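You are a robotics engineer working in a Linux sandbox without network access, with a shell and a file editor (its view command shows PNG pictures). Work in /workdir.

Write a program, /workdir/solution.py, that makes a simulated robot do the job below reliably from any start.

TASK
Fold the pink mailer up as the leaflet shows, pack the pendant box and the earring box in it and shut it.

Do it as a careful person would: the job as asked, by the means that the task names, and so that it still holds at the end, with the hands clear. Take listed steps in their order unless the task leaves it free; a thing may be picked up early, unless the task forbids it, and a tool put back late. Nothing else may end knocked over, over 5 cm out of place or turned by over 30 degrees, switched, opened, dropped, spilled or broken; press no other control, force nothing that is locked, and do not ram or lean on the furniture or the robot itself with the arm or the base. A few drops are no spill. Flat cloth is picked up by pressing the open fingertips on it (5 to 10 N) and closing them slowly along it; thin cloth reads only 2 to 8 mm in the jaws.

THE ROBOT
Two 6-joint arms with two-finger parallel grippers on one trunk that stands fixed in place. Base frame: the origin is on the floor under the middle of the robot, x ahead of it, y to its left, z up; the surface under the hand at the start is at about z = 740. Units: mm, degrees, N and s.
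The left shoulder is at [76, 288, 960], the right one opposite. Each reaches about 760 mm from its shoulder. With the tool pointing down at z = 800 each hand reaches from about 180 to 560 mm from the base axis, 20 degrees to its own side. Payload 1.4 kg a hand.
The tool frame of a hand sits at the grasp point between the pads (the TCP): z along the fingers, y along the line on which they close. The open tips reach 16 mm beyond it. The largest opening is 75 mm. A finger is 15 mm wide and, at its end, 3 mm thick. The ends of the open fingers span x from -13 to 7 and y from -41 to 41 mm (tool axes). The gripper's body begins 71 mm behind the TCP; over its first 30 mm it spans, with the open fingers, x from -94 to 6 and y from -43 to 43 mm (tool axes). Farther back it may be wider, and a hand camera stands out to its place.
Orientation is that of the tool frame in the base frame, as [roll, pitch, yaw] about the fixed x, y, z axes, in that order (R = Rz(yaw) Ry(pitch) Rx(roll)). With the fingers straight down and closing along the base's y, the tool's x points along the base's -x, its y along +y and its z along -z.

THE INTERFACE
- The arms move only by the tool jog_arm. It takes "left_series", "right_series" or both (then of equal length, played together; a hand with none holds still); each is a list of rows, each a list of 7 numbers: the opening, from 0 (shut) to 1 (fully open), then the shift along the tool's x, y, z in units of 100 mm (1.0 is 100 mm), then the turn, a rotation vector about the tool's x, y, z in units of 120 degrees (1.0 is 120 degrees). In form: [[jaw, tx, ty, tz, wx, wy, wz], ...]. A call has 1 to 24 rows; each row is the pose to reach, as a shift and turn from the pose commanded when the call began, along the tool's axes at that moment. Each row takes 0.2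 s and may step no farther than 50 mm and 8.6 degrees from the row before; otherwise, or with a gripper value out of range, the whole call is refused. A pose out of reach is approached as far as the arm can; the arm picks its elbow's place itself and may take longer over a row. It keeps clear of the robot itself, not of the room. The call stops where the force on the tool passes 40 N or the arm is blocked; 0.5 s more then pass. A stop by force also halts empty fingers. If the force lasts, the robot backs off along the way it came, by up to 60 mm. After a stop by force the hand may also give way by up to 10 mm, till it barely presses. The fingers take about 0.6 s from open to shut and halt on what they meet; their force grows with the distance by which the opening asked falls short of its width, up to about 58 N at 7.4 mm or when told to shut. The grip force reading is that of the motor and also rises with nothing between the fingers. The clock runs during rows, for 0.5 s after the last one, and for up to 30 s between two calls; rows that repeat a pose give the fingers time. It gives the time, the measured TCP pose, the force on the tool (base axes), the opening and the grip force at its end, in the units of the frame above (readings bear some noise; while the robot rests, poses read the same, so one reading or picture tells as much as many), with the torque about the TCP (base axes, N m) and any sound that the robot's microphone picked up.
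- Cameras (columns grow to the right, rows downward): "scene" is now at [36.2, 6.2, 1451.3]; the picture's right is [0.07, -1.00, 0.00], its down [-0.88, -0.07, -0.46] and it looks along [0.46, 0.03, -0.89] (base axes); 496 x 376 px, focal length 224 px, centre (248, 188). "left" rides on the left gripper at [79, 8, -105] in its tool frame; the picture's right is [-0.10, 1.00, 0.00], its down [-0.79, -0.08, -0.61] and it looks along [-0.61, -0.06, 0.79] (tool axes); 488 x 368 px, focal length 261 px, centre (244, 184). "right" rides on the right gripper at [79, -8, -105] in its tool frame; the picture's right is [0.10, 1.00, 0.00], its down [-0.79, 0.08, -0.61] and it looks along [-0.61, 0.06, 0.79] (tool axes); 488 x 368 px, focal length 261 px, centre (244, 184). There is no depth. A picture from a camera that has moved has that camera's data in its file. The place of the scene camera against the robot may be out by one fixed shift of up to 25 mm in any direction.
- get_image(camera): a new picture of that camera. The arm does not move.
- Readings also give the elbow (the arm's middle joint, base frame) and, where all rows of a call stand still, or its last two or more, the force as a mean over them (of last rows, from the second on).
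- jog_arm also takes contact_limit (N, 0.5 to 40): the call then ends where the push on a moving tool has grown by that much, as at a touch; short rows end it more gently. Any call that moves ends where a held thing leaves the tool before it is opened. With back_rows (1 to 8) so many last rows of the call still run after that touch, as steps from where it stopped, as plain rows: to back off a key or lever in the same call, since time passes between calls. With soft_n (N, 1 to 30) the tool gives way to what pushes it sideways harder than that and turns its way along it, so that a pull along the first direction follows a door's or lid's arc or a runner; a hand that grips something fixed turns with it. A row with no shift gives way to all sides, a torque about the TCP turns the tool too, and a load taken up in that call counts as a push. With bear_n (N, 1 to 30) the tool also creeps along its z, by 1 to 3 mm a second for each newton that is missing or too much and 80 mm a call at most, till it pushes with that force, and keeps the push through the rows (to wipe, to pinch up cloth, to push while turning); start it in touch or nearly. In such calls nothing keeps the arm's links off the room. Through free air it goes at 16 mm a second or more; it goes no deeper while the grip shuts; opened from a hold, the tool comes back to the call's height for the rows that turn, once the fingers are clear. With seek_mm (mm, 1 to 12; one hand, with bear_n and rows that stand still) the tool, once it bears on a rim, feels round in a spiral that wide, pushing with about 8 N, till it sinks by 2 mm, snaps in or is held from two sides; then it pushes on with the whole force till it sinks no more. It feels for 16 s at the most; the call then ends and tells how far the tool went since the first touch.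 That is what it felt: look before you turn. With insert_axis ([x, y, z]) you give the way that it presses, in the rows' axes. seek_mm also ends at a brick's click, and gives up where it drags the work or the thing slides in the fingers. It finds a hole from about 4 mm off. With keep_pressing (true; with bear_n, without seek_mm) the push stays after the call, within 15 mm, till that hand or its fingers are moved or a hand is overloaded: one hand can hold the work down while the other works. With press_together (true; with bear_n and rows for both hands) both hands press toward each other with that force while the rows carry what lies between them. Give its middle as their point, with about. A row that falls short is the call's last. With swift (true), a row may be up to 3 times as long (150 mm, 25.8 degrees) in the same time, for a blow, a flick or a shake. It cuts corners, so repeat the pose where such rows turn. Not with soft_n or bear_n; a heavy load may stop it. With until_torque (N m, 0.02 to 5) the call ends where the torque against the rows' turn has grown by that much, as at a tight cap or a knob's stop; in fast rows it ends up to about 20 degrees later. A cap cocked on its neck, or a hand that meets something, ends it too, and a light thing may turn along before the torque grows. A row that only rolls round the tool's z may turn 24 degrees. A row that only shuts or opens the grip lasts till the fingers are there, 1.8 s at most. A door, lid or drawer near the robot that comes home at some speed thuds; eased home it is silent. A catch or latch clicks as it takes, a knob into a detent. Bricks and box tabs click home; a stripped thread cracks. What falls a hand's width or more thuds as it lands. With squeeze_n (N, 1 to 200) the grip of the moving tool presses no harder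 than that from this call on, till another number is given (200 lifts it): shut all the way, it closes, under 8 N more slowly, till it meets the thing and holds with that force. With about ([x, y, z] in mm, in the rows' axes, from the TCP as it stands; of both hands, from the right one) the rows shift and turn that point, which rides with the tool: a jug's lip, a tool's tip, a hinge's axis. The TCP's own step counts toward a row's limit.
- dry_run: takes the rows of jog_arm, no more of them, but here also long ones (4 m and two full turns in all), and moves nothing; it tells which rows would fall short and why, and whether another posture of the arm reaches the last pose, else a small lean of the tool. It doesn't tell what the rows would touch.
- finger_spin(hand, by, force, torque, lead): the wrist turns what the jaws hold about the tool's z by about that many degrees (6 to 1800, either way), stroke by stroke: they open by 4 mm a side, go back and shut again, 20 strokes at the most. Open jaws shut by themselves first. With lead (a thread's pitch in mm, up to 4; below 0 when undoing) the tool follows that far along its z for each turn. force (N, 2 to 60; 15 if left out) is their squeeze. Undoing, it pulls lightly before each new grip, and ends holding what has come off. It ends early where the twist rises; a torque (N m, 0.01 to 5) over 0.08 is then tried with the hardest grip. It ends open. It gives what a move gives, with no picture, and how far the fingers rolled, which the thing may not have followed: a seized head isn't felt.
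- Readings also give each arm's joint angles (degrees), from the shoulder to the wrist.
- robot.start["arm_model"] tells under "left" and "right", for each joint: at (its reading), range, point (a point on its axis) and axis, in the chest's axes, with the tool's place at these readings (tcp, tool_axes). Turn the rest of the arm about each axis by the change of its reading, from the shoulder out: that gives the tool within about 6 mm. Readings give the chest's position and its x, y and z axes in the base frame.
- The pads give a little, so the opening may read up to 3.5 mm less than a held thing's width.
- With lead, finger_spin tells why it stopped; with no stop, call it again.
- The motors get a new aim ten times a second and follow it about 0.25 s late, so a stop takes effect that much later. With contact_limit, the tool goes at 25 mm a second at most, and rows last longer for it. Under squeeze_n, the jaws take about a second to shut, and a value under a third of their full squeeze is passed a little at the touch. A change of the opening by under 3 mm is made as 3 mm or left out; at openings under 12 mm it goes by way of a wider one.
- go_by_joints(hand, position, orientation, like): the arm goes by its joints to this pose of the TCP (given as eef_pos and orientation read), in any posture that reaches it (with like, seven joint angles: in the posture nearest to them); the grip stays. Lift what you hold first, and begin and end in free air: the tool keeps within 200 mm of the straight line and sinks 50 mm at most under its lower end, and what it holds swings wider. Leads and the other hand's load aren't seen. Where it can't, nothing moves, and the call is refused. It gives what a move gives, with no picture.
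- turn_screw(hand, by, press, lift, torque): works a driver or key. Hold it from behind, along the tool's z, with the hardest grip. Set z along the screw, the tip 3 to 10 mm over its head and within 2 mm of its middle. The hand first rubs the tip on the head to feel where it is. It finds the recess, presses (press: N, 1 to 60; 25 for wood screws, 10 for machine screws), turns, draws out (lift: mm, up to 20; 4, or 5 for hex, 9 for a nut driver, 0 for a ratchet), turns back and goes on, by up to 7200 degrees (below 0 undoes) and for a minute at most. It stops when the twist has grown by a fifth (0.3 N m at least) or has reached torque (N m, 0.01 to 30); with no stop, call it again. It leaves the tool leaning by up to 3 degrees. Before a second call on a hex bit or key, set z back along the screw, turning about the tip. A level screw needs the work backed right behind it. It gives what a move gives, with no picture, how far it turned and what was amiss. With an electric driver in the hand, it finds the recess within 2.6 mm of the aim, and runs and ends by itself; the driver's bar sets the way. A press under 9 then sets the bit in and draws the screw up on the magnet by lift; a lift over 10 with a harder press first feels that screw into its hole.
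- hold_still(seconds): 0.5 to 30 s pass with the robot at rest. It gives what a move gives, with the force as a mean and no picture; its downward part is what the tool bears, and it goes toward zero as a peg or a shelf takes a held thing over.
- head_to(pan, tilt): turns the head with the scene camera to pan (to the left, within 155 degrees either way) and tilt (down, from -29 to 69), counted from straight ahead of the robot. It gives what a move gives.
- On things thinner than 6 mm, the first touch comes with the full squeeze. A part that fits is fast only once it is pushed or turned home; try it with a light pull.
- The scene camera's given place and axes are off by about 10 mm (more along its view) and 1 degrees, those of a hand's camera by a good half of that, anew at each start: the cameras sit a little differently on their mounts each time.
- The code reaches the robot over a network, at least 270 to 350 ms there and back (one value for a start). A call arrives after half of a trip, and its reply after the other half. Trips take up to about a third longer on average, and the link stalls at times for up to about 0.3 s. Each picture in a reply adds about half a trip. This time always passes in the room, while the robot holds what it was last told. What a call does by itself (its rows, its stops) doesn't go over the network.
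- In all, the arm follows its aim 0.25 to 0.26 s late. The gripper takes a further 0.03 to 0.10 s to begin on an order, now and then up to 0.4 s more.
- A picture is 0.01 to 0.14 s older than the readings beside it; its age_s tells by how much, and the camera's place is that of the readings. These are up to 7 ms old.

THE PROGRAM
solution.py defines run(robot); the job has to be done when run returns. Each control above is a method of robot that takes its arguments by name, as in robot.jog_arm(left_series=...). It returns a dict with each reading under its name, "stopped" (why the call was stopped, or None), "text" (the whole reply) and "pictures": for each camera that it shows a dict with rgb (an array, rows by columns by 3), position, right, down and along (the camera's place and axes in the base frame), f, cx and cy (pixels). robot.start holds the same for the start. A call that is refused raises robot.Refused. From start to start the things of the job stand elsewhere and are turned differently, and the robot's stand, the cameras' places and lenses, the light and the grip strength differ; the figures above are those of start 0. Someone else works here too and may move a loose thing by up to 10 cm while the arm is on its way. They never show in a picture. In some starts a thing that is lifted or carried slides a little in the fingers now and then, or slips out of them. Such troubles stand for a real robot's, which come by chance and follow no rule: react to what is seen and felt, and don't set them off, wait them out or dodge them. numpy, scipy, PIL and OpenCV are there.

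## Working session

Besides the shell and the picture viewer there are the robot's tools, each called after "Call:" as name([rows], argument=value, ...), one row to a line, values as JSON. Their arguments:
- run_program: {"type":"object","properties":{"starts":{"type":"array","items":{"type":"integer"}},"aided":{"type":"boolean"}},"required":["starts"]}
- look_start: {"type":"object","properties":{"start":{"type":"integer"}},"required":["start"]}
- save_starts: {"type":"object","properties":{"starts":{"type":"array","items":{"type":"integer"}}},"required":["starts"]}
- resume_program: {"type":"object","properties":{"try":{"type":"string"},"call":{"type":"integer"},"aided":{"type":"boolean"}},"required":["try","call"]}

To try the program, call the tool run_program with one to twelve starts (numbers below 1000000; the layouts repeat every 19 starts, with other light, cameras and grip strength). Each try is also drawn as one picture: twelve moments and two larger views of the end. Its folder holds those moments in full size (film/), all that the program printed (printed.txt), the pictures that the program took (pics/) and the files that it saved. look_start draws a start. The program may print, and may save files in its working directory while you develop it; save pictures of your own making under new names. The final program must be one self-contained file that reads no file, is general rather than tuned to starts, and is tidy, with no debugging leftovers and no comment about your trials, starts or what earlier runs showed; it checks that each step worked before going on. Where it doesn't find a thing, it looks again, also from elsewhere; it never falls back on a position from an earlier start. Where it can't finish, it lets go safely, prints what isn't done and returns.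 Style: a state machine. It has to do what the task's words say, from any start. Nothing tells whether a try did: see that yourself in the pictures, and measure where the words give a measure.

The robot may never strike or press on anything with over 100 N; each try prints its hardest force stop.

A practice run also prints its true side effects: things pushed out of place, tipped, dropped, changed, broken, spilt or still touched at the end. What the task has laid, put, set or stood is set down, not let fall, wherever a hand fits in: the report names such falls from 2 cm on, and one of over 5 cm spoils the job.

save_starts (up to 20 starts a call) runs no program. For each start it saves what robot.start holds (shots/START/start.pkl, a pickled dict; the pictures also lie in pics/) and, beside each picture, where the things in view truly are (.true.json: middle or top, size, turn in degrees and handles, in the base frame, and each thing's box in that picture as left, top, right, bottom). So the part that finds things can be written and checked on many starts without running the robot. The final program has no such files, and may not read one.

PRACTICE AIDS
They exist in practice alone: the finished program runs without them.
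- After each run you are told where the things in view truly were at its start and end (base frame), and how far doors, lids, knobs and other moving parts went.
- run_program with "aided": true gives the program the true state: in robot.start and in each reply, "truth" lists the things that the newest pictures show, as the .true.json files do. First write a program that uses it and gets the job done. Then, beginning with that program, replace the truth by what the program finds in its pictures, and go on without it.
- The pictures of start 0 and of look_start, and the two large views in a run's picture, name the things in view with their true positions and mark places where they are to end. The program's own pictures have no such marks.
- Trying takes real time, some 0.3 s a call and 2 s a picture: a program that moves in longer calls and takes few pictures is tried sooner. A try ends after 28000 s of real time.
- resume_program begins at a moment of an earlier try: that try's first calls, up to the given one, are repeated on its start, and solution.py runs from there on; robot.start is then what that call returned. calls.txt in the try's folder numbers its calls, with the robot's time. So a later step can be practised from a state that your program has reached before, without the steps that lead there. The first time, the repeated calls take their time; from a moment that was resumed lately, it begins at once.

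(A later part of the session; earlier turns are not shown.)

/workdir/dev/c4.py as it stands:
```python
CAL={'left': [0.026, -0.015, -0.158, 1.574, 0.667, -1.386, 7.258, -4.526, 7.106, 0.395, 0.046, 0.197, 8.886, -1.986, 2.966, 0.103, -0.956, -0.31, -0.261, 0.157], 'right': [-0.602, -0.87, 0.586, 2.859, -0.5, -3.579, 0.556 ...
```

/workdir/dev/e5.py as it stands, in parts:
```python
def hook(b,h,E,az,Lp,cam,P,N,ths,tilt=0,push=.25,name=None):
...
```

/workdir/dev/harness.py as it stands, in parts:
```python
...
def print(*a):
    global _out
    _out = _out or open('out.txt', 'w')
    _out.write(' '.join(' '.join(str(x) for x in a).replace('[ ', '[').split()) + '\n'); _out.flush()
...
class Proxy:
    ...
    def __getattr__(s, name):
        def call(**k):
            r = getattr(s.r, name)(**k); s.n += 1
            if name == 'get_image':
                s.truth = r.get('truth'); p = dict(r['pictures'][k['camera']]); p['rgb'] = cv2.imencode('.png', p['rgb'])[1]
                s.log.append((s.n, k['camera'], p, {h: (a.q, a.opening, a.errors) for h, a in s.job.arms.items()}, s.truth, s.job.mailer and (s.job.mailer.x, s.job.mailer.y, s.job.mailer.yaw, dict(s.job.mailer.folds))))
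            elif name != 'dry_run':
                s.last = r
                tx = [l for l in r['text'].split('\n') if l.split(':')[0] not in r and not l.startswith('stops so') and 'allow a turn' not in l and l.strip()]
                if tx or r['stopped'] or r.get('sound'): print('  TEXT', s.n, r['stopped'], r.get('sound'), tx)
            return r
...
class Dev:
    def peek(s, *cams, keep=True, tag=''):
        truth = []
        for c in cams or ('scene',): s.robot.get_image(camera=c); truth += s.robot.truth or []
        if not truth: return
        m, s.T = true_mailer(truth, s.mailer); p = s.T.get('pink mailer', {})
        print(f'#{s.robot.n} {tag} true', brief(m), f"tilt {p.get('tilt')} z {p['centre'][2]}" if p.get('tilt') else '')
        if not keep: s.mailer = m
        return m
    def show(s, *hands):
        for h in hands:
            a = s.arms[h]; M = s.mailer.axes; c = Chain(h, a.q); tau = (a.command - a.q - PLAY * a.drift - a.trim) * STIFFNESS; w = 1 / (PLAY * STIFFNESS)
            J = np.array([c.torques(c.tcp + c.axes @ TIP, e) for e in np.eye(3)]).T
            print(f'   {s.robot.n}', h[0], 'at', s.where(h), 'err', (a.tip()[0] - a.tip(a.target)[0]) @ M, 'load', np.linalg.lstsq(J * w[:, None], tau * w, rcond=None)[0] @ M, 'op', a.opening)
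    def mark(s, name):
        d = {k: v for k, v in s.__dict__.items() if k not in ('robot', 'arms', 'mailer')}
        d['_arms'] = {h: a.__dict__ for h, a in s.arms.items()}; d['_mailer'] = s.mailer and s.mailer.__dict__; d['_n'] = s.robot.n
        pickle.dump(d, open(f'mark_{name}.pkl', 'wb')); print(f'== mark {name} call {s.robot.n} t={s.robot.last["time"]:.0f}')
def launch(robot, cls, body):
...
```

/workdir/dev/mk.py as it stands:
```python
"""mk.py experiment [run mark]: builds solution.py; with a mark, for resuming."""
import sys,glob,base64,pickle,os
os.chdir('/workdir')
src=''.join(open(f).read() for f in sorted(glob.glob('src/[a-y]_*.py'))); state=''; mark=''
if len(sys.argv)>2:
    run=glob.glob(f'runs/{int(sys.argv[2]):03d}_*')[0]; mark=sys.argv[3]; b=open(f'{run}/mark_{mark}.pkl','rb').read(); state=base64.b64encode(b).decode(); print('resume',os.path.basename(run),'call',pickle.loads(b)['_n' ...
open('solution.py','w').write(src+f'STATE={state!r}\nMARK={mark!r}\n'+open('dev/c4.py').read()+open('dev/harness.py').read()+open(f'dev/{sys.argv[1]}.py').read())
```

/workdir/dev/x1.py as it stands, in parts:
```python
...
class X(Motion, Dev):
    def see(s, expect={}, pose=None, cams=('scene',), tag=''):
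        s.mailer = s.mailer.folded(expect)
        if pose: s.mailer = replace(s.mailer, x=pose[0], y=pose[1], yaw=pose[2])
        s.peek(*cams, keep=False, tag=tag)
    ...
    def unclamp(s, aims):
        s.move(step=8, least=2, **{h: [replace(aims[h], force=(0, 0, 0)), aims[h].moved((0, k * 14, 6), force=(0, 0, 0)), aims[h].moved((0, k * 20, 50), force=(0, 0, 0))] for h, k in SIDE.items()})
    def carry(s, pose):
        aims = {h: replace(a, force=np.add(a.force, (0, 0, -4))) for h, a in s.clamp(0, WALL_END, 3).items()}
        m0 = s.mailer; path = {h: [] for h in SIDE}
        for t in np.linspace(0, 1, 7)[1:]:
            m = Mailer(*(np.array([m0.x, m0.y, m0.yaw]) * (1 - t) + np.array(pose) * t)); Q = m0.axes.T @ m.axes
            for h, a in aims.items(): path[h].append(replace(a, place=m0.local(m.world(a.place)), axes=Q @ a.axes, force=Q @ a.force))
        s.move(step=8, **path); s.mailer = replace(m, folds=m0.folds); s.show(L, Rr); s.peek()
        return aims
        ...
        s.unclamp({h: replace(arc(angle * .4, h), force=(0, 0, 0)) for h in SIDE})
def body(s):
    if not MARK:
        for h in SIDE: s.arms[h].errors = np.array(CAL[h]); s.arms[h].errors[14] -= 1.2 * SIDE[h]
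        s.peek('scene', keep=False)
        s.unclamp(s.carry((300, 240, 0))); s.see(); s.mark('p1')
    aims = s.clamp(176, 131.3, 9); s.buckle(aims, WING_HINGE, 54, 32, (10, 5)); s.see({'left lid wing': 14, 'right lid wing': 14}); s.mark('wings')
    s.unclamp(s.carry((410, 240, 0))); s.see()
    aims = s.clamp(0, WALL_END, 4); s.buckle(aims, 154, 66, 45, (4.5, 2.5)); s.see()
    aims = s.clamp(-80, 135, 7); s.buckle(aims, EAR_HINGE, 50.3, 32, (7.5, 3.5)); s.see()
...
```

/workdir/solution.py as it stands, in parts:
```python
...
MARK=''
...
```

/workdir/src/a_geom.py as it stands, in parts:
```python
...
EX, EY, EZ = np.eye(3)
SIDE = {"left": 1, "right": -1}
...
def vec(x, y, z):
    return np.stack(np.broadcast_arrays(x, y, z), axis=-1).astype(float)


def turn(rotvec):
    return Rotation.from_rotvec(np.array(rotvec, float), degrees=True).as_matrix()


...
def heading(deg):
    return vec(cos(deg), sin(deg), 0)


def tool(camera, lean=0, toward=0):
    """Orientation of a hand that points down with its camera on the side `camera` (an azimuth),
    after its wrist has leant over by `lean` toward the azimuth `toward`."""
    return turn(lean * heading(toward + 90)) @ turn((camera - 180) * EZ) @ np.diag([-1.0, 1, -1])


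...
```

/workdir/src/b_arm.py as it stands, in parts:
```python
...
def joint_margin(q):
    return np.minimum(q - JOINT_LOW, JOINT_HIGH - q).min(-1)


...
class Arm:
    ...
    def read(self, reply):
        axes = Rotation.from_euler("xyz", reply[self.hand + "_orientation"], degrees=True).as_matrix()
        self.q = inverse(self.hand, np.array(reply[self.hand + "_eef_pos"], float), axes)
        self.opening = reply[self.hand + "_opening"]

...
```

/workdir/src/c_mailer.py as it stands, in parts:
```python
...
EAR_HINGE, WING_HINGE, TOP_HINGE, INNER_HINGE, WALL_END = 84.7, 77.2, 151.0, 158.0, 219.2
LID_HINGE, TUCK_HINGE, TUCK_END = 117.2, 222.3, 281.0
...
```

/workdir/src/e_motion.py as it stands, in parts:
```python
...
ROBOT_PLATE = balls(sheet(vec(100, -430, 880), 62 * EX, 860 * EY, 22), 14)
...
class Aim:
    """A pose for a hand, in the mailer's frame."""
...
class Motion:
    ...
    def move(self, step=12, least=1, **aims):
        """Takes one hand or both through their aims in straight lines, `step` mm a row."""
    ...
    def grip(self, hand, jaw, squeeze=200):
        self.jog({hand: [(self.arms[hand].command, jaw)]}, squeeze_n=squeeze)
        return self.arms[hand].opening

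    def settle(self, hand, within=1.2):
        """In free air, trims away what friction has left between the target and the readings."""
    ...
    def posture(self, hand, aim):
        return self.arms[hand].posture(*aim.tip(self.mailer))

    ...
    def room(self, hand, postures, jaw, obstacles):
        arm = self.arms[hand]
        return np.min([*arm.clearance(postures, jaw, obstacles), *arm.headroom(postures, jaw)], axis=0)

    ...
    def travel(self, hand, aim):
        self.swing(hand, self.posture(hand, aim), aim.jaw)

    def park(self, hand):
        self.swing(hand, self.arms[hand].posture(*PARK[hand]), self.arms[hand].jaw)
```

View /workdir/v/a.png

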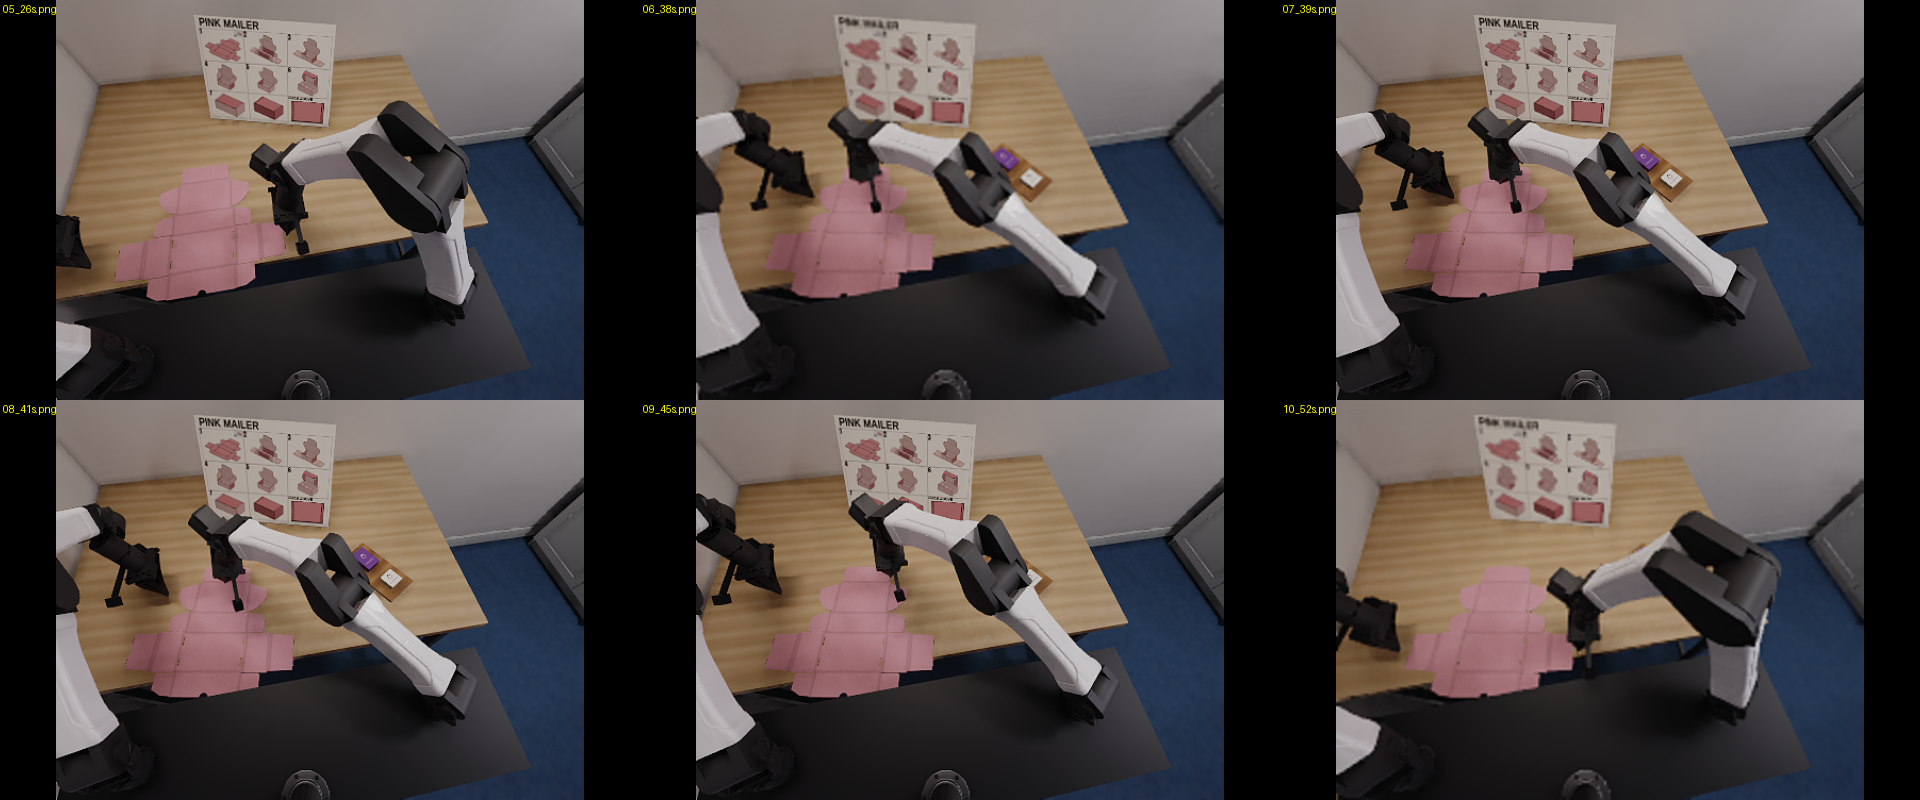

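```bash
cd /workdir; python3 - <<'E'
s=open('dev/harness.py').read()
s=s.replace("if tx or r['stopped']","tx += [l for l in r['text'].split('\\n') if 'short' in l]\n                if tx or r['stopped']")
open('dev/harness.py','w').write(s)
s=open('dev/x1.py').read()
s=s[:s.index('def body')]+'''    def hook(s, h, E, az, Lp, P, N, top, name, step=24, w=36.5):
        d = heading(az); ax = heading(az + 90)
        opts = [turn(2.4 * ax) @ turn(t * d) @ tool(az + c) for t in (0, 10, -10, 20, -20) for c in (90, -90)]
        A = vec(*E, 3) + d * (3 - 2 * w)
        def aim(R0, psi, z=0, w=w, f=0, share=1, jaw=None):
            sg = np.sign(R0[:, 1] @ d); cx = 7 if R0[2, 0] < -.05 else -4 if R0[2, 0] > .05 else 0; R = turn(-psi * ax) @ R0; pt = vec(cx, -sg * w * share, 0)
            return Aim(A + z * EZ + R @ (pt - vec(cx, -sg * w, 0)), R, 2 * w if jaw is None else jaw, (0, 0, -f), pt)
        score = lambda R0: min(20, *(joint_margin(s.posture(h, aim(R0, p))) for p in (0, top))) + min(0, s.room(h, s.posture(h, aim(R0, 0))[None], 73, ROBOT_PLATE)[0] * 0) + 5 * R0[0, 0] * -.2 - 10 * abs(R0[2, 0])
        R0 = max(opts, key=score)
        s.travel(h, aim(R0, 0, 35)); s.move(**{h: [aim(R0, 0, 4)]}); s.settle(h)
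        s.move(least=2, **{h: [aim(R0, 0, 0, f=3, share=0), aim(R0, 0, 0, f=P / 2, share=.3), aim(R0, 0, 0, f=P, share=.55)]}); s.show(h)
        w2 = min(w, (s.grip(h, 0, N) or 70) / 2)
        s.move(step=step, **{h: [aim(R0, 0, 0, w2, P, 1, 0), aim(R0, top, 0, w2, P, 1, 0)]}); s.show(h); m = s.peek(h)
        op = s.arms[h].opening
        s.grip(h, 75); s.move(**{h: [aim(R0, top * .6, 0, 37.5), aim(R0, top * .5, 45, 37.5)]}); s.see(cams=(h, 'scene'))
        print('RESULT', name, P, N, step, 'tilt', round(R0[2, 0], 2), 'op', 2 * w2, op, 'held', m and round(m.folds[name]), 'set', round(s.mailer.folds[name]))
def body(s):
    if not MARK:
        for h in SIDE: s.arms[h].errors = np.array(CAL[h]); s.arms[h].errors[14] -= 1.2 * SIDE[h]
        s.peek('scene', keep=False)
        s.unclamp(s.carry((365, 110, 0))); s.see(); s.mark('p1')
    s.park(Rr)
    s.hook(L, (180, 131.3), 90, 54, 20, 8, 26, 'left lid wing')
    s.hook(L, (80, 135), 90, 50, 18, 6, 26, 'left back ear')
    s.hook(L, (-80, 135), 90, 50, 20, 9, 26, 'left front ear')
    s.hook(L, (0, WALL_END), 90, 68, 18, 6, 36, 'left inner wall', w=37)
    s.park(L)
    s.hook(Rr, (180, -131.3), -90, 54, 20, 8, 26, 'right lid wing')
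    s.hook(Rr, (80, -135), -90, 50, 14, 5, 26, 'right back ear')
    s.hook(Rr, (-80, -135), -90, 50, 20, 8, 26, 'right front ear', step=6)
    s.hook(Rr, (0, -WALL_END), -90, 68, 20, 8, 36, 'right inner wall', w=37)
    s.hook(Rr, (-LID_HINGE, -40), 180, 63, 23, 10, 24, 'front wall')
def run(robot): launch(robot, X, body)
'''
open('dev/x2.py','w').write(s)
E
python3 dev/mk.py x2 && python3 dev/fake.py && grep RESULT /tmp/out.txt
```

```text
FAILED  File "solution.py", line 565, in travel
    self.swing(hand, self.posture(hand, aim), aim.jaw)
    ~~~~~~~~~~^^^^^^^^^^^^^^^^^^^^^^^^^^^^^^^^^^^^^^^^
  File "solution.py", line 555, in swing
    raise Trouble(f"the {hand} hand cannot reach its aim")
sol.Trouble: the right hand cannot reach its aim

fake end 36 calls 74 s
RESULT left lid wing 20 8 24 tilt -0.17 op 70.0 0.0 held None set 0
RESULT left back ear 18 6 24 tilt 0.0 op 70.0 0.0 held None set 0
RESULT left front ear 20 9 24 tilt 0.0 op 70.0 0.0 held None set 0
RESULT left inner wall 18 6 24 tilt 0.0 op 70.0 0.0 held None set 0
```

```bash
cd /workdir; ls; ls src dev runs | head -100; wc -l src/*.py dev/*.py
```

```text
__pycache__
dev
pics
runs
shots
solution.py
src
start0
v
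dev:
bundle.py
c4.py
cal4.py
d1.py
design.py
e1.py
e2.py
e3.py
e4.py
e5.py
err.py
fake.py
fing.py
flatfit.py
harness.py
kin.py
last.sh
ld.py
lib0.py
lib1.py
lib2.py
mk.py
mk.sh
mont.py
o.sh
rect.py
runs
shots
t1.py
tab.py
top.py
top2.py
trk.py
v
x1.py
x2.py

runs:
002_start1
003_start4
004_start4
005_start4
006_start4
007_start4
008_start4
009_start4
010_start4
011_start4
012_start4
013_start4
014_start4
015_start4
016_start4
017_start4
018_start4
019_start4
020_start4
021_start4
022_start4
023_start4

src:
a_geom.py
b_arm.py
c_mailer.py
e_motion.py
   86 src/a_geom.py
  186 src/b_arm.py
  114 src/c_mailer.py
  184 src/e_motion.py
   30 dev/bundle.py
    1 dev/c4.py
   18 dev/cal4.py
   16 dev/d1.py
   50 dev/design.py
   22 dev/e1.py
   28 dev/e2.py
   29 dev/e3.py
   41 dev/e4.py
   48 dev/e5.py
   30 dev/err.py
   22 dev/fake.py
   14 dev/fing.py
   75 dev/flatfit.py
   68 dev/harness.py
   49 dev/kin.py
    9 dev/ld.py
   35 dev/lib0.py
   61 dev/lib1.py
  159 dev/lib2.py
    7 dev/mk.py
   13 dev/mont.py
   21 dev/rect.py
   12 dev/t1.py
    7 dev/tab.py
   17 dev/top.py
   17 dev/top2.py
   14 dev/trk.py
   42 dev/x1.py
   65 dev/x2.py
 1590 total
```

```bash
cd /workdir; cat src/a_geom.py src/b_arm.py src/c_mailer.py
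```

```text
"""Folds the pink mailer, packs the pendant box and the earring box in it, and shuts it.

Units are mm, degrees and N. "World" is the robot's base frame. The mailer's own frame has its
origin on the table under the middle of the base, X toward the lid, Y to the left and Z up.
"""
import itertools
from dataclasses import dataclass, field, replace

import cv2
import numpy as np
from scipy.ndimage import gaussian_filter1d
from scipy.optimize import least_squares
from scipy.spatial.transform import Rotation

TABLE = 740.0
EX, EY, EZ = np.eye(3)
SIDE = {"left": 1, "right": -1}
OTHER = {"left": "right", "right": "left"}


class Trouble(Exception):
    """A step did not go as planned; the state machine looks again and decides anew."""


# ---------------------------------------------------------------- geometry

def sin(deg):
    return np.sin(np.radians(deg))


def cos(deg):
    return np.cos(np.radians(deg))


def atan2(y, x):
    return np.degrees(np.arctan2(y, x))


def wrap(deg):
    return (deg + 180) % 360 - 180


def norm(v):
    return np.linalg.norm(v, axis=-1)


def dot(a, b):
    return np.sum(a * b, axis=-1)


def vec(x, y, z):
    return np.stack(np.broadcast_arrays(x, y, z), axis=-1).astype(float)


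def turn(rotvec):
    return Rotation.from_rotvec(np.array(rotvec, float), degrees=True).as_matrix()


def rotvec(matrix):
    return Rotation.from_matrix(matrix).as_rotvec(degrees=True)


def heading(deg):
    return vec(cos(deg), sin(deg), 0)


def tool(camera, lean=0, toward=0):
    """Orientation of a hand that points down with its camera on the side `camera` (an azimuth),
    after its wrist has leant over by `lean` toward the azimuth `toward`."""
    return turn(lean * heading(toward + 90)) @ turn((camera - 180) * EZ) @ np.diag([-1.0, 1, -1])


def line(a, b, step):
    a, b = np.asarray(a, float), np.asarray(b, float)
    return np.linspace(a, b, int(norm(b - a) / step) + 2)


def sheet(corner, along, across, step):
    """Points that cover a parallelogram."""
    return (line(corner, corner + along, step)[:, None] + line(0 * across, across, step)).reshape(-1, 3)


def balls(points, radius=0.0):
    return np.c_[points, np.full(len(points), radius)]


# ---------------------------------------------------------------- the arms

JOINT_LOW = np.array([-148.0, -88, 22, -88, 2, -118])
JOINT_HIGH = np.array([173.0, 118, 175, 88, 178, 118])
UPPER_ARM, FOREARM, ELBOW_BEND, WRIST_LINK = 264.0, 252.24, 13.755, 73.95
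WRIST = np.array([-44.0, 0, -166.3])             # wrist centre in the tool frame
TIP = np.array([-2.0, 0, 16])                    # midway between the fingertips, in the tool frame
OPEN = 75.0
STIFFNESS = np.radians([80, 80, 80, 10, 10, 10])  # N m per degree of lag
PLAY = np.array([.15, .42, .35, .28, .25, .28])  # lag that friction leaves in each joint
FLEX = np.array([.07, .07, .07, .8, .8, .8])     # degrees per N m that the motors do not read
LINK_MASS = np.array([1.3, .9, .45, .4, .55])
PIVOT = np.array([400.0, 0, TABLE])


class Chain:
    """Nominal forward kinematics of an arm, for one posture or an array of them."""

    def __init__(self, hand, q):
        s = SIDE[hand]
        q = np.moveaxis(np.asarray(q, float), -1, 0)
        out = heading(-s * q[0])
        across = np.cross(EZ, out)

        def link(angle):
            return out * sin(angle)[..., None] + EZ * cos(angle)[..., None]

        self.root = np.array([60, 300.0 * s, 960]) + 0 * out
        self.shoulder = self.root + 20 * out
        self.elbow = self.shoulder + UPPER_ARM * link(q[1])
        self.knuckle = self.elbow + FOREARM * link(q[1] + q[2] - ELBOW_BEND)
        last = link(q[1] + q[2] + q[3])
        self.wrist = self.knuckle + WRIST_LINK * last
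        self.swing = np.cross(last, across)
        swing, roll = (s * (q[4] - 90))[..., None], (-s * q[5])[..., None]
        y, z = across * cos(swing) - last * sin(swing), last * cos(swing) + across * sin(swing)
        self.axes = np.stack([y * sin(roll) - self.swing * cos(roll), y * cos(roll) + self.swing * sin(roll), z], -1)
        self.tcp = self.wrist - self.axes @ WRIST
        self.joint_axes = np.stack([-s * EZ + 0 * out, across, across, across, s * self.swing, -s * z], -2)
        self.joint_places = np.stack([self.root, self.shoulder, self.elbow, self.knuckle, self.wrist, self.wrist], -2)

    def torques(self, point, force):
        """Joint torques with which `point` pushes with `force`."""
        lever = (point[..., None, :] - self.joint_places) / 1000
        return dot(np.cross(self.joint_axes, lever), np.asarray(force, float)[..., None, :])

    def weight(self):
        """Joint torques that the arm's own weight exerts."""
        z = self.axes[..., 2]
        centres = [(self.shoulder + self.elbow) / 2, (self.elbow + self.knuckle) / 2, (self.knuckle + self.wrist) / 2,
                   self.wrist + 30 * z, self.wrist + 90 * z + 10 * self.axes[..., 0]]
        return sum(self.torques(c, -9.81 * m * EZ) * (np.arange(6) <= k + 1)
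                   for k, (c, m) in enumerate(zip(centres, LINK_MASS)))


def inverse(hand, tcp, axes):
    """Nominal joint angles for TCP poses. Out of reach, the elbow comes out below its range."""
    s = SIDE[hand]
    wrist = tcp + axes @ WRIST - [60, 300.0 * s, 960]
    azimuth = atan2(wrist[..., 1], wrist[..., 0])
    out = heading(azimuth)
    across, z = np.cross(EZ, out), axes[..., 2]
    last = z - across * dot(z, across)[..., None]
    last = last / norm(last)[..., None]
    swing = atan2(dot(z, across), dot(z, last))
    y = across * cos(swing)[..., None] - last * sin(swing)[..., None]
    roll = atan2(dot(axes[..., 0], y), dot(axes[..., 1], y))
    knuckle = wrist - WRIST_LINK * last - 20 * out
    a, b = dot(knuckle, out), knuckle[..., 2]
    c = (a * a + b * b - UPPER_ARM ** 2 - FOREARM ** 2) / (2 * UPPER_ARM * FOREARM)
    bend = np.degrees(np.arccos(np.clip(c, -1, 1))) - 100 * np.maximum(c - 1, 0)
    shoulder = atan2(a, b) - atan2(FOREARM * sin(bend), UPPER_ARM + FOREARM * cos(bend))
    elbow = bend + ELBOW_BEND
    pitch = wrap(atan2(dot(last, out), last[..., 2]) - shoulder - elbow)
    return np.stack([-s * azimuth, shoulder, elbow, pitch, 90 + s * swing, -s * roll], -1)


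def joint_margin(q):
    return np.minimum(q - JOINT_LOW, JOINT_HIGH - q).min(-1)


def hand_distance(points, opening):
    """Distances of points, given in the tool frame, from the fingers and from the rest of the hand."""
    x, y, z = points[..., 0], np.abs(points[..., 1]), points[..., 2]
    depth, gap = 16 - z, y - opening / 2
    fingers = np.maximum.reduce([-depth, depth - 90, x - 6, (-6.5 - depth - x) * .707, -gap,
                                 (gap - 1.5 - .29 * depth) * .96])
    body = np.maximum.reduce([z + 71, -101 - z, x - 6, -94 - x, y - np.maximum(45, opening / 2 + 27)])
    neck = np.maximum.reduce([z + 101, -190 - z, np.hypot(x + 44, y) - 32])
    camera = np.sqrt((x - np.clip(x, -14, 81)) ** 2 + y ** 2 + (z + 108) ** 2) - 5 - 18 * (x > 55)
    return fingers, np.minimum.reduce([body, neck, camera])


def hand_balls(opening):
    """Balls that outline a hand, in the tool frame."""
    points = [sheet(vec(-94, -max(45, opening / 2 + 27), z), 100 * EX, 2 * max(45, opening / 2 + 27) * EY, 25)
              for z in (-71, -101)]
    for s, depth in itertools.product((1, -1), (0, 20, 40, 60, 85)):
        y = s * (opening / 2 + 1.5 + .29 * depth)
        points.append(line([5.5, y, 16 - depth], [-6.5 - depth, y, 16 - depth], 25))
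    return np.r_[balls(np.concatenate(points)), [[81, 0, -108, 23], [30, 0, -108, 6], [-44, 0, -130, 32]]]


def link_balls(chain):
    """Balls that outline an arm from its shoulder to its wrist."""
    places = [chain.wrist, chain.wrist - 55 * chain.swing, chain.knuckle]
    places += [chain.knuckle + (chain.elbow - chain.knuckle) * t for t in (.2, .4, .6, .8, 1)]
    places += [chain.elbow + (chain.shoulder - chain.elbow) * t for t in (.25, .5)]
    places = np.stack(places, -2)
    return np.concatenate([places, np.full(places.shape[:-1] + (1,), 38.0)], -1)


class Arm:
    """One arm: what its motors read, what it was last told, and how its true pose differs.

    `errors` holds the joints' offsets (0:6), the shift and turn of the camera on its mount (6:12),
    those of the whole arm (12:18), and how much more than FLEX the big and small joints sag (18:20).
    """

    def __init__(self, hand, start):
        self.hand, self.errors = hand, np.zeros(20)
        self.read(start)
        chain, picture = Chain(hand, self.q), start["pictures"][hand]
        axes = Rotation.from_matrix(np.column_stack([picture[k] for k in ("right", "down", "along")])).as_matrix()
        self.mount = chain.axes.T @ (picture["position"] - chain.tcp), chain.axes.T @ axes
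        self.jaw, self.drift = min(self.opening, OPEN), np.zeros(6)
        self.halt()

    def read(self, reply):
        axes = Rotation.from_euler("xyz", reply[self.hand + "_orientation"], degrees=True).as_matrix()
        self.q = inverse(self.hand, np.array(reply[self.hand + "_eef_pos"], float), axes)
        self.opening = reply[self.hand + "_opening"]

    def halt(self):
        """After a stop, the robot's command is where the arm stands."""
        self.command, self.target = self.q.copy(), self.q.copy()
        self.trim, self.push = np.zeros(6), np.zeros(6)

    def sag(self, q, errors):
        return errors[:6] + FLEX * (1 + np.repeat(errors[18:], 3)) * Chain(self.hand, q).weight()

    def frame(self, q, errors=None):
        """True place and axes of the tool at the readings q."""
        errors = self.errors if errors is None else errors
        chain, tilt = Chain(self.hand, q + self.sag(q, errors)), turn(errors[15:18])
        return PIVOT + (chain.tcp - PIVOT) @ tilt.T + errors[12:15], tilt @ chain.axes

    def tip(self, q=None):
        tcp, axes = self.frame(self.q if q is None else q)
        return tcp + axes @ TIP, axes

    def camera(self, q, errors=None):
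        errors = self.errors if errors is None else errors
        tcp, axes = self.frame(q, errors)
        return tcp + axes @ (self.mount[0] + errors[6:9]), axes @ turn(errors[9:12]) @ self.mount[1]

    def posture(self, tip, axes):
        """The readings at which the fingertips truly have this pose."""
        tilt = turn(self.errors[15:18])
        q = inverse(self.hand, PIVOT + (tip - axes @ TIP - PIVOT - self.errors[12:15]) @ tilt, tilt.T @ axes)
        return q - self.sag(q - self.errors[:6], self.errors)

    def outline(self, q, opening):
        """Balls that outline the hand and the arm in one posture."""
        (tcp, axes), hand = self.frame(q), hand_balls(opening)
        return np.r_[np.c_[tcp + hand[:, :3] @ axes.T, hand[:, 3]], link_balls(Chain(self.hand, q))]

    def clearance(self, postures, opening, obstacles):
        """For each posture, how far the fingers and the rest of the arm keep from the obstacle balls."""
        tcp, axes = self.frame(postures)
        fingers, rest = hand_distance((obstacles[:, :3] - tcp[:, None]) @ axes, np.reshape(opening, (-1, 1)))
        links = link_balls(Chain(self.hand, postures))
        centres = links[..., :3]
        squares = dot(centres, centres)[..., None] - 2 * centres @ obstacles[:, :3].T
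        arm = np.sqrt(np.abs(squares.min(1) + dot(obstacles[:, :3], obstacles[:, :3]))) - links[0, 0, 3]
        return (fingers - obstacles[:, 3]).min(1), (np.minimum(rest, arm) - obstacles[:, 3]).min(1)

    def headroom(self, postures, opening):
        """For each posture, the height above the table of the fingers and of the rest of the arm."""
        (tcp, axes), hand = self.frame(postures), hand_balls(opening)
        heights = tcp[:, 2:] + axes[:, 2] @ hand[:, :3].T - hand[:, 3] - TABLE
        links = link_balls(Chain(self.hand, postures))
        tips = hand[:, 2] > 0
        return heights[:, tips].min(1), np.minimum(heights[:, ~tips].min(1), links[..., 2].min(1) - 38 - TABLE)


# ---------------------------------------------------------------- the mailer

CARD = 3.0
HALF_LENGTH, HALF_WIDTH, WALL = 54.0, 88.0, 63.2
EAR_HINGE, WING_HINGE, TOP_HINGE, INNER_HINGE, WALL_END = 84.7, 77.2, 151.0, 158.0, 219.2
LID_HINGE, TUCK_HINGE, TUCK_END = 117.2, 222.3, 281.0


@dataclass
class Panel:
    parent: str          # the panel it hangs on
    hinge: np.ndarray    # a point of its crease on the flat blank
    outward: np.ndarray  # the way it lies from that crease on the flat blank
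    outline: np.ndarray  # its corners on the flat blank, anticlockwise

    def __post_init__(self):
        self.hinge, self.outward = vec(*self.hinge, CARD / 2), vec(*self.outward, 0)
        outline = np.array(self.outline, np.float32)
        self.outline = (outline if cv2.contourArea(outline, True) > 0 else outline[::-1]).astype(float)
        corner, size = outline.min(0), np.ptp(outline, axis=0)
        grid = sheet(vec(*corner, 0), size[0] * EX, size[1] * EY, 14)[:, :2]
        inside = [p for p in grid if cv2.pointPolygonTest(outline, tuple(p), True) > 5]
        rim = [line(a, b, 8)[1:] for a, b in zip(outline, np.roll(outline, -1, 0))]
        points = np.concatenate(rim + [np.reshape(inside, (-1, 2))])
        self.points = vec(*points.T, CARD / 2)


def blank():
    """The panels of the flat mailer; each comes after the one it hangs on."""
    def both_halves(half):
        return half + [(x, -y) for x, y in half[::-1]]

    notch = [(-LID_HINGE + 10.7 * sin(a), 10.7 * cos(a)) for a in (0, 30, 60, 85)]
    rounding = [(259 + 22 * sin(a), 50.8 + 22 * cos(a)) for a in (0, 22.5, 45, 67.5, 90)]
    ear = [(57.4, EAR_HINGE), (115.2, EAR_HINGE), (113.6, 110.3), (99.3, 135), (61, 135), (57.4, 131.3)]
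    wing = [(216, WING_HINGE), (197.3, 131.3), (164.3, 131.3), (150, 121.5), (139, 112), (130.5, 102), (125, 93),
            (121.5, 85), (120.3, WING_HINGE)]
    tab = [(48.4, WALL_END), (38, WALL_END), (38, 222), (19, 222), (19, WALL_END)]
    inner = [(51.4, INNER_HINGE)] + tab + [(-x, y) for x, y in tab[::-1]] + [(-51.4, INNER_HINGE)]
    panels = {
        "base": Panel("", (0, 0), (1, 0), both_halves([(-HALF_LENGTH, HALF_WIDTH), (HALF_LENGTH, HALF_WIDTH)])),
        "front wall": Panel("base", (-HALF_LENGTH, 0), (-1, 0),
                            both_halves([(-HALF_LENGTH, EAR_HINGE), (-LID_HINGE, EAR_HINGE)] + notch)),
        "back wall": Panel("base", (HALF_LENGTH, 0), (1, 0),
                           both_halves([(HALF_LENGTH, EAR_HINGE), (LID_HINGE, EAR_HINGE)])),
        "lid": Panel("back wall", (LID_HINGE, 0), (1, 0),
                     both_halves([(LID_HINGE, WING_HINGE), (TUCK_HINGE, WING_HINGE)])),
        "tuck flap": Panel("lid", (TUCK_HINGE, 0), (1, 0), both_halves([(TUCK_HINGE, 72.8)] + rounding)),
    }
    for side, s in SIDE.items():
        def add(name, parent, hinge, outline):
            panels[f"{side} {name}"] = Panel(parent, (0, s * hinge), (0, s), np.array(outline) * [1, s])

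        add("front ear", "front wall", EAR_HINGE, np.array(ear) * [-1, 1])
        add("back ear", "back wall", EAR_HINGE, ear)
        add("lid wing", "lid", WING_HINGE, wing)
        add("outer wall", "base", HALF_WIDTH,
            [(55.6, HALF_WIDTH), (55.6, TOP_HINGE), (-55.6, TOP_HINGE), (-55.6, HALF_WIDTH)])
        add("wall top", f"{side} outer wall", TOP_HINGE,
            [(55.6, TOP_HINGE), (55.6, INNER_HINGE), (-55.6, INNER_HINGE), (-55.6, TOP_HINGE)])
        add("inner wall", f"{side} wall top", INNER_HINGE, inner)
    return panels


PANELS = blank()
CREASES = [name for name in PANELS if name != "base"]


@dataclass
class Mailer:
    """Where the mailer stands, and how far each of its creases is folded."""
    x: float
    y: float
    yaw: float
    folds: dict = field(default_factory=lambda: dict.fromkeys(CREASES, 0.0))

    @property
    def origin(self):
        return vec(self.x, self.y, TABLE)

    @property
    def axes(self):
        return turn(self.yaw * EZ)

    def world(self, points):
        return self.origin + np.asarray(points, float) @ self.axes.T

    def local(self, points):
        return (points - self.origin) @ self.axes

    def folded(self, folds):
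        return replace(self, folds={**self.folds, **folds})

    def frames(self):
        """For each panel, the turn and shift that take it from the flat blank to the mailer's frame."""
        frames = {"base": (np.eye(3), np.zeros(3))}
        turns = turn([self.folds[name] * np.cross(PANELS[name].outward, EZ) for name in CREASES])
        for name, fold in zip(CREASES, turns):
            panel = PANELS[name]
            axes, shift = frames[panel.parent]
            frames[name] = axes @ fold, shift + axes @ (panel.hinge - fold @ panel.hinge)
        return frames

    def place(self, name, point):
        """Where a point of the flat blank, riding on that panel, is in the mailer's frame."""
        axes, shift = self.frames()[name]
        return shift + np.asarray(point, float) @ axes.T

    def outline(self, names=PANELS):
        frames = self.frames()
        points = [frames[name][1] + PANELS[name].points @ frames[name][0].T for name in names]
        return balls(self.world(np.concatenate(points)), CARD / 2)
```

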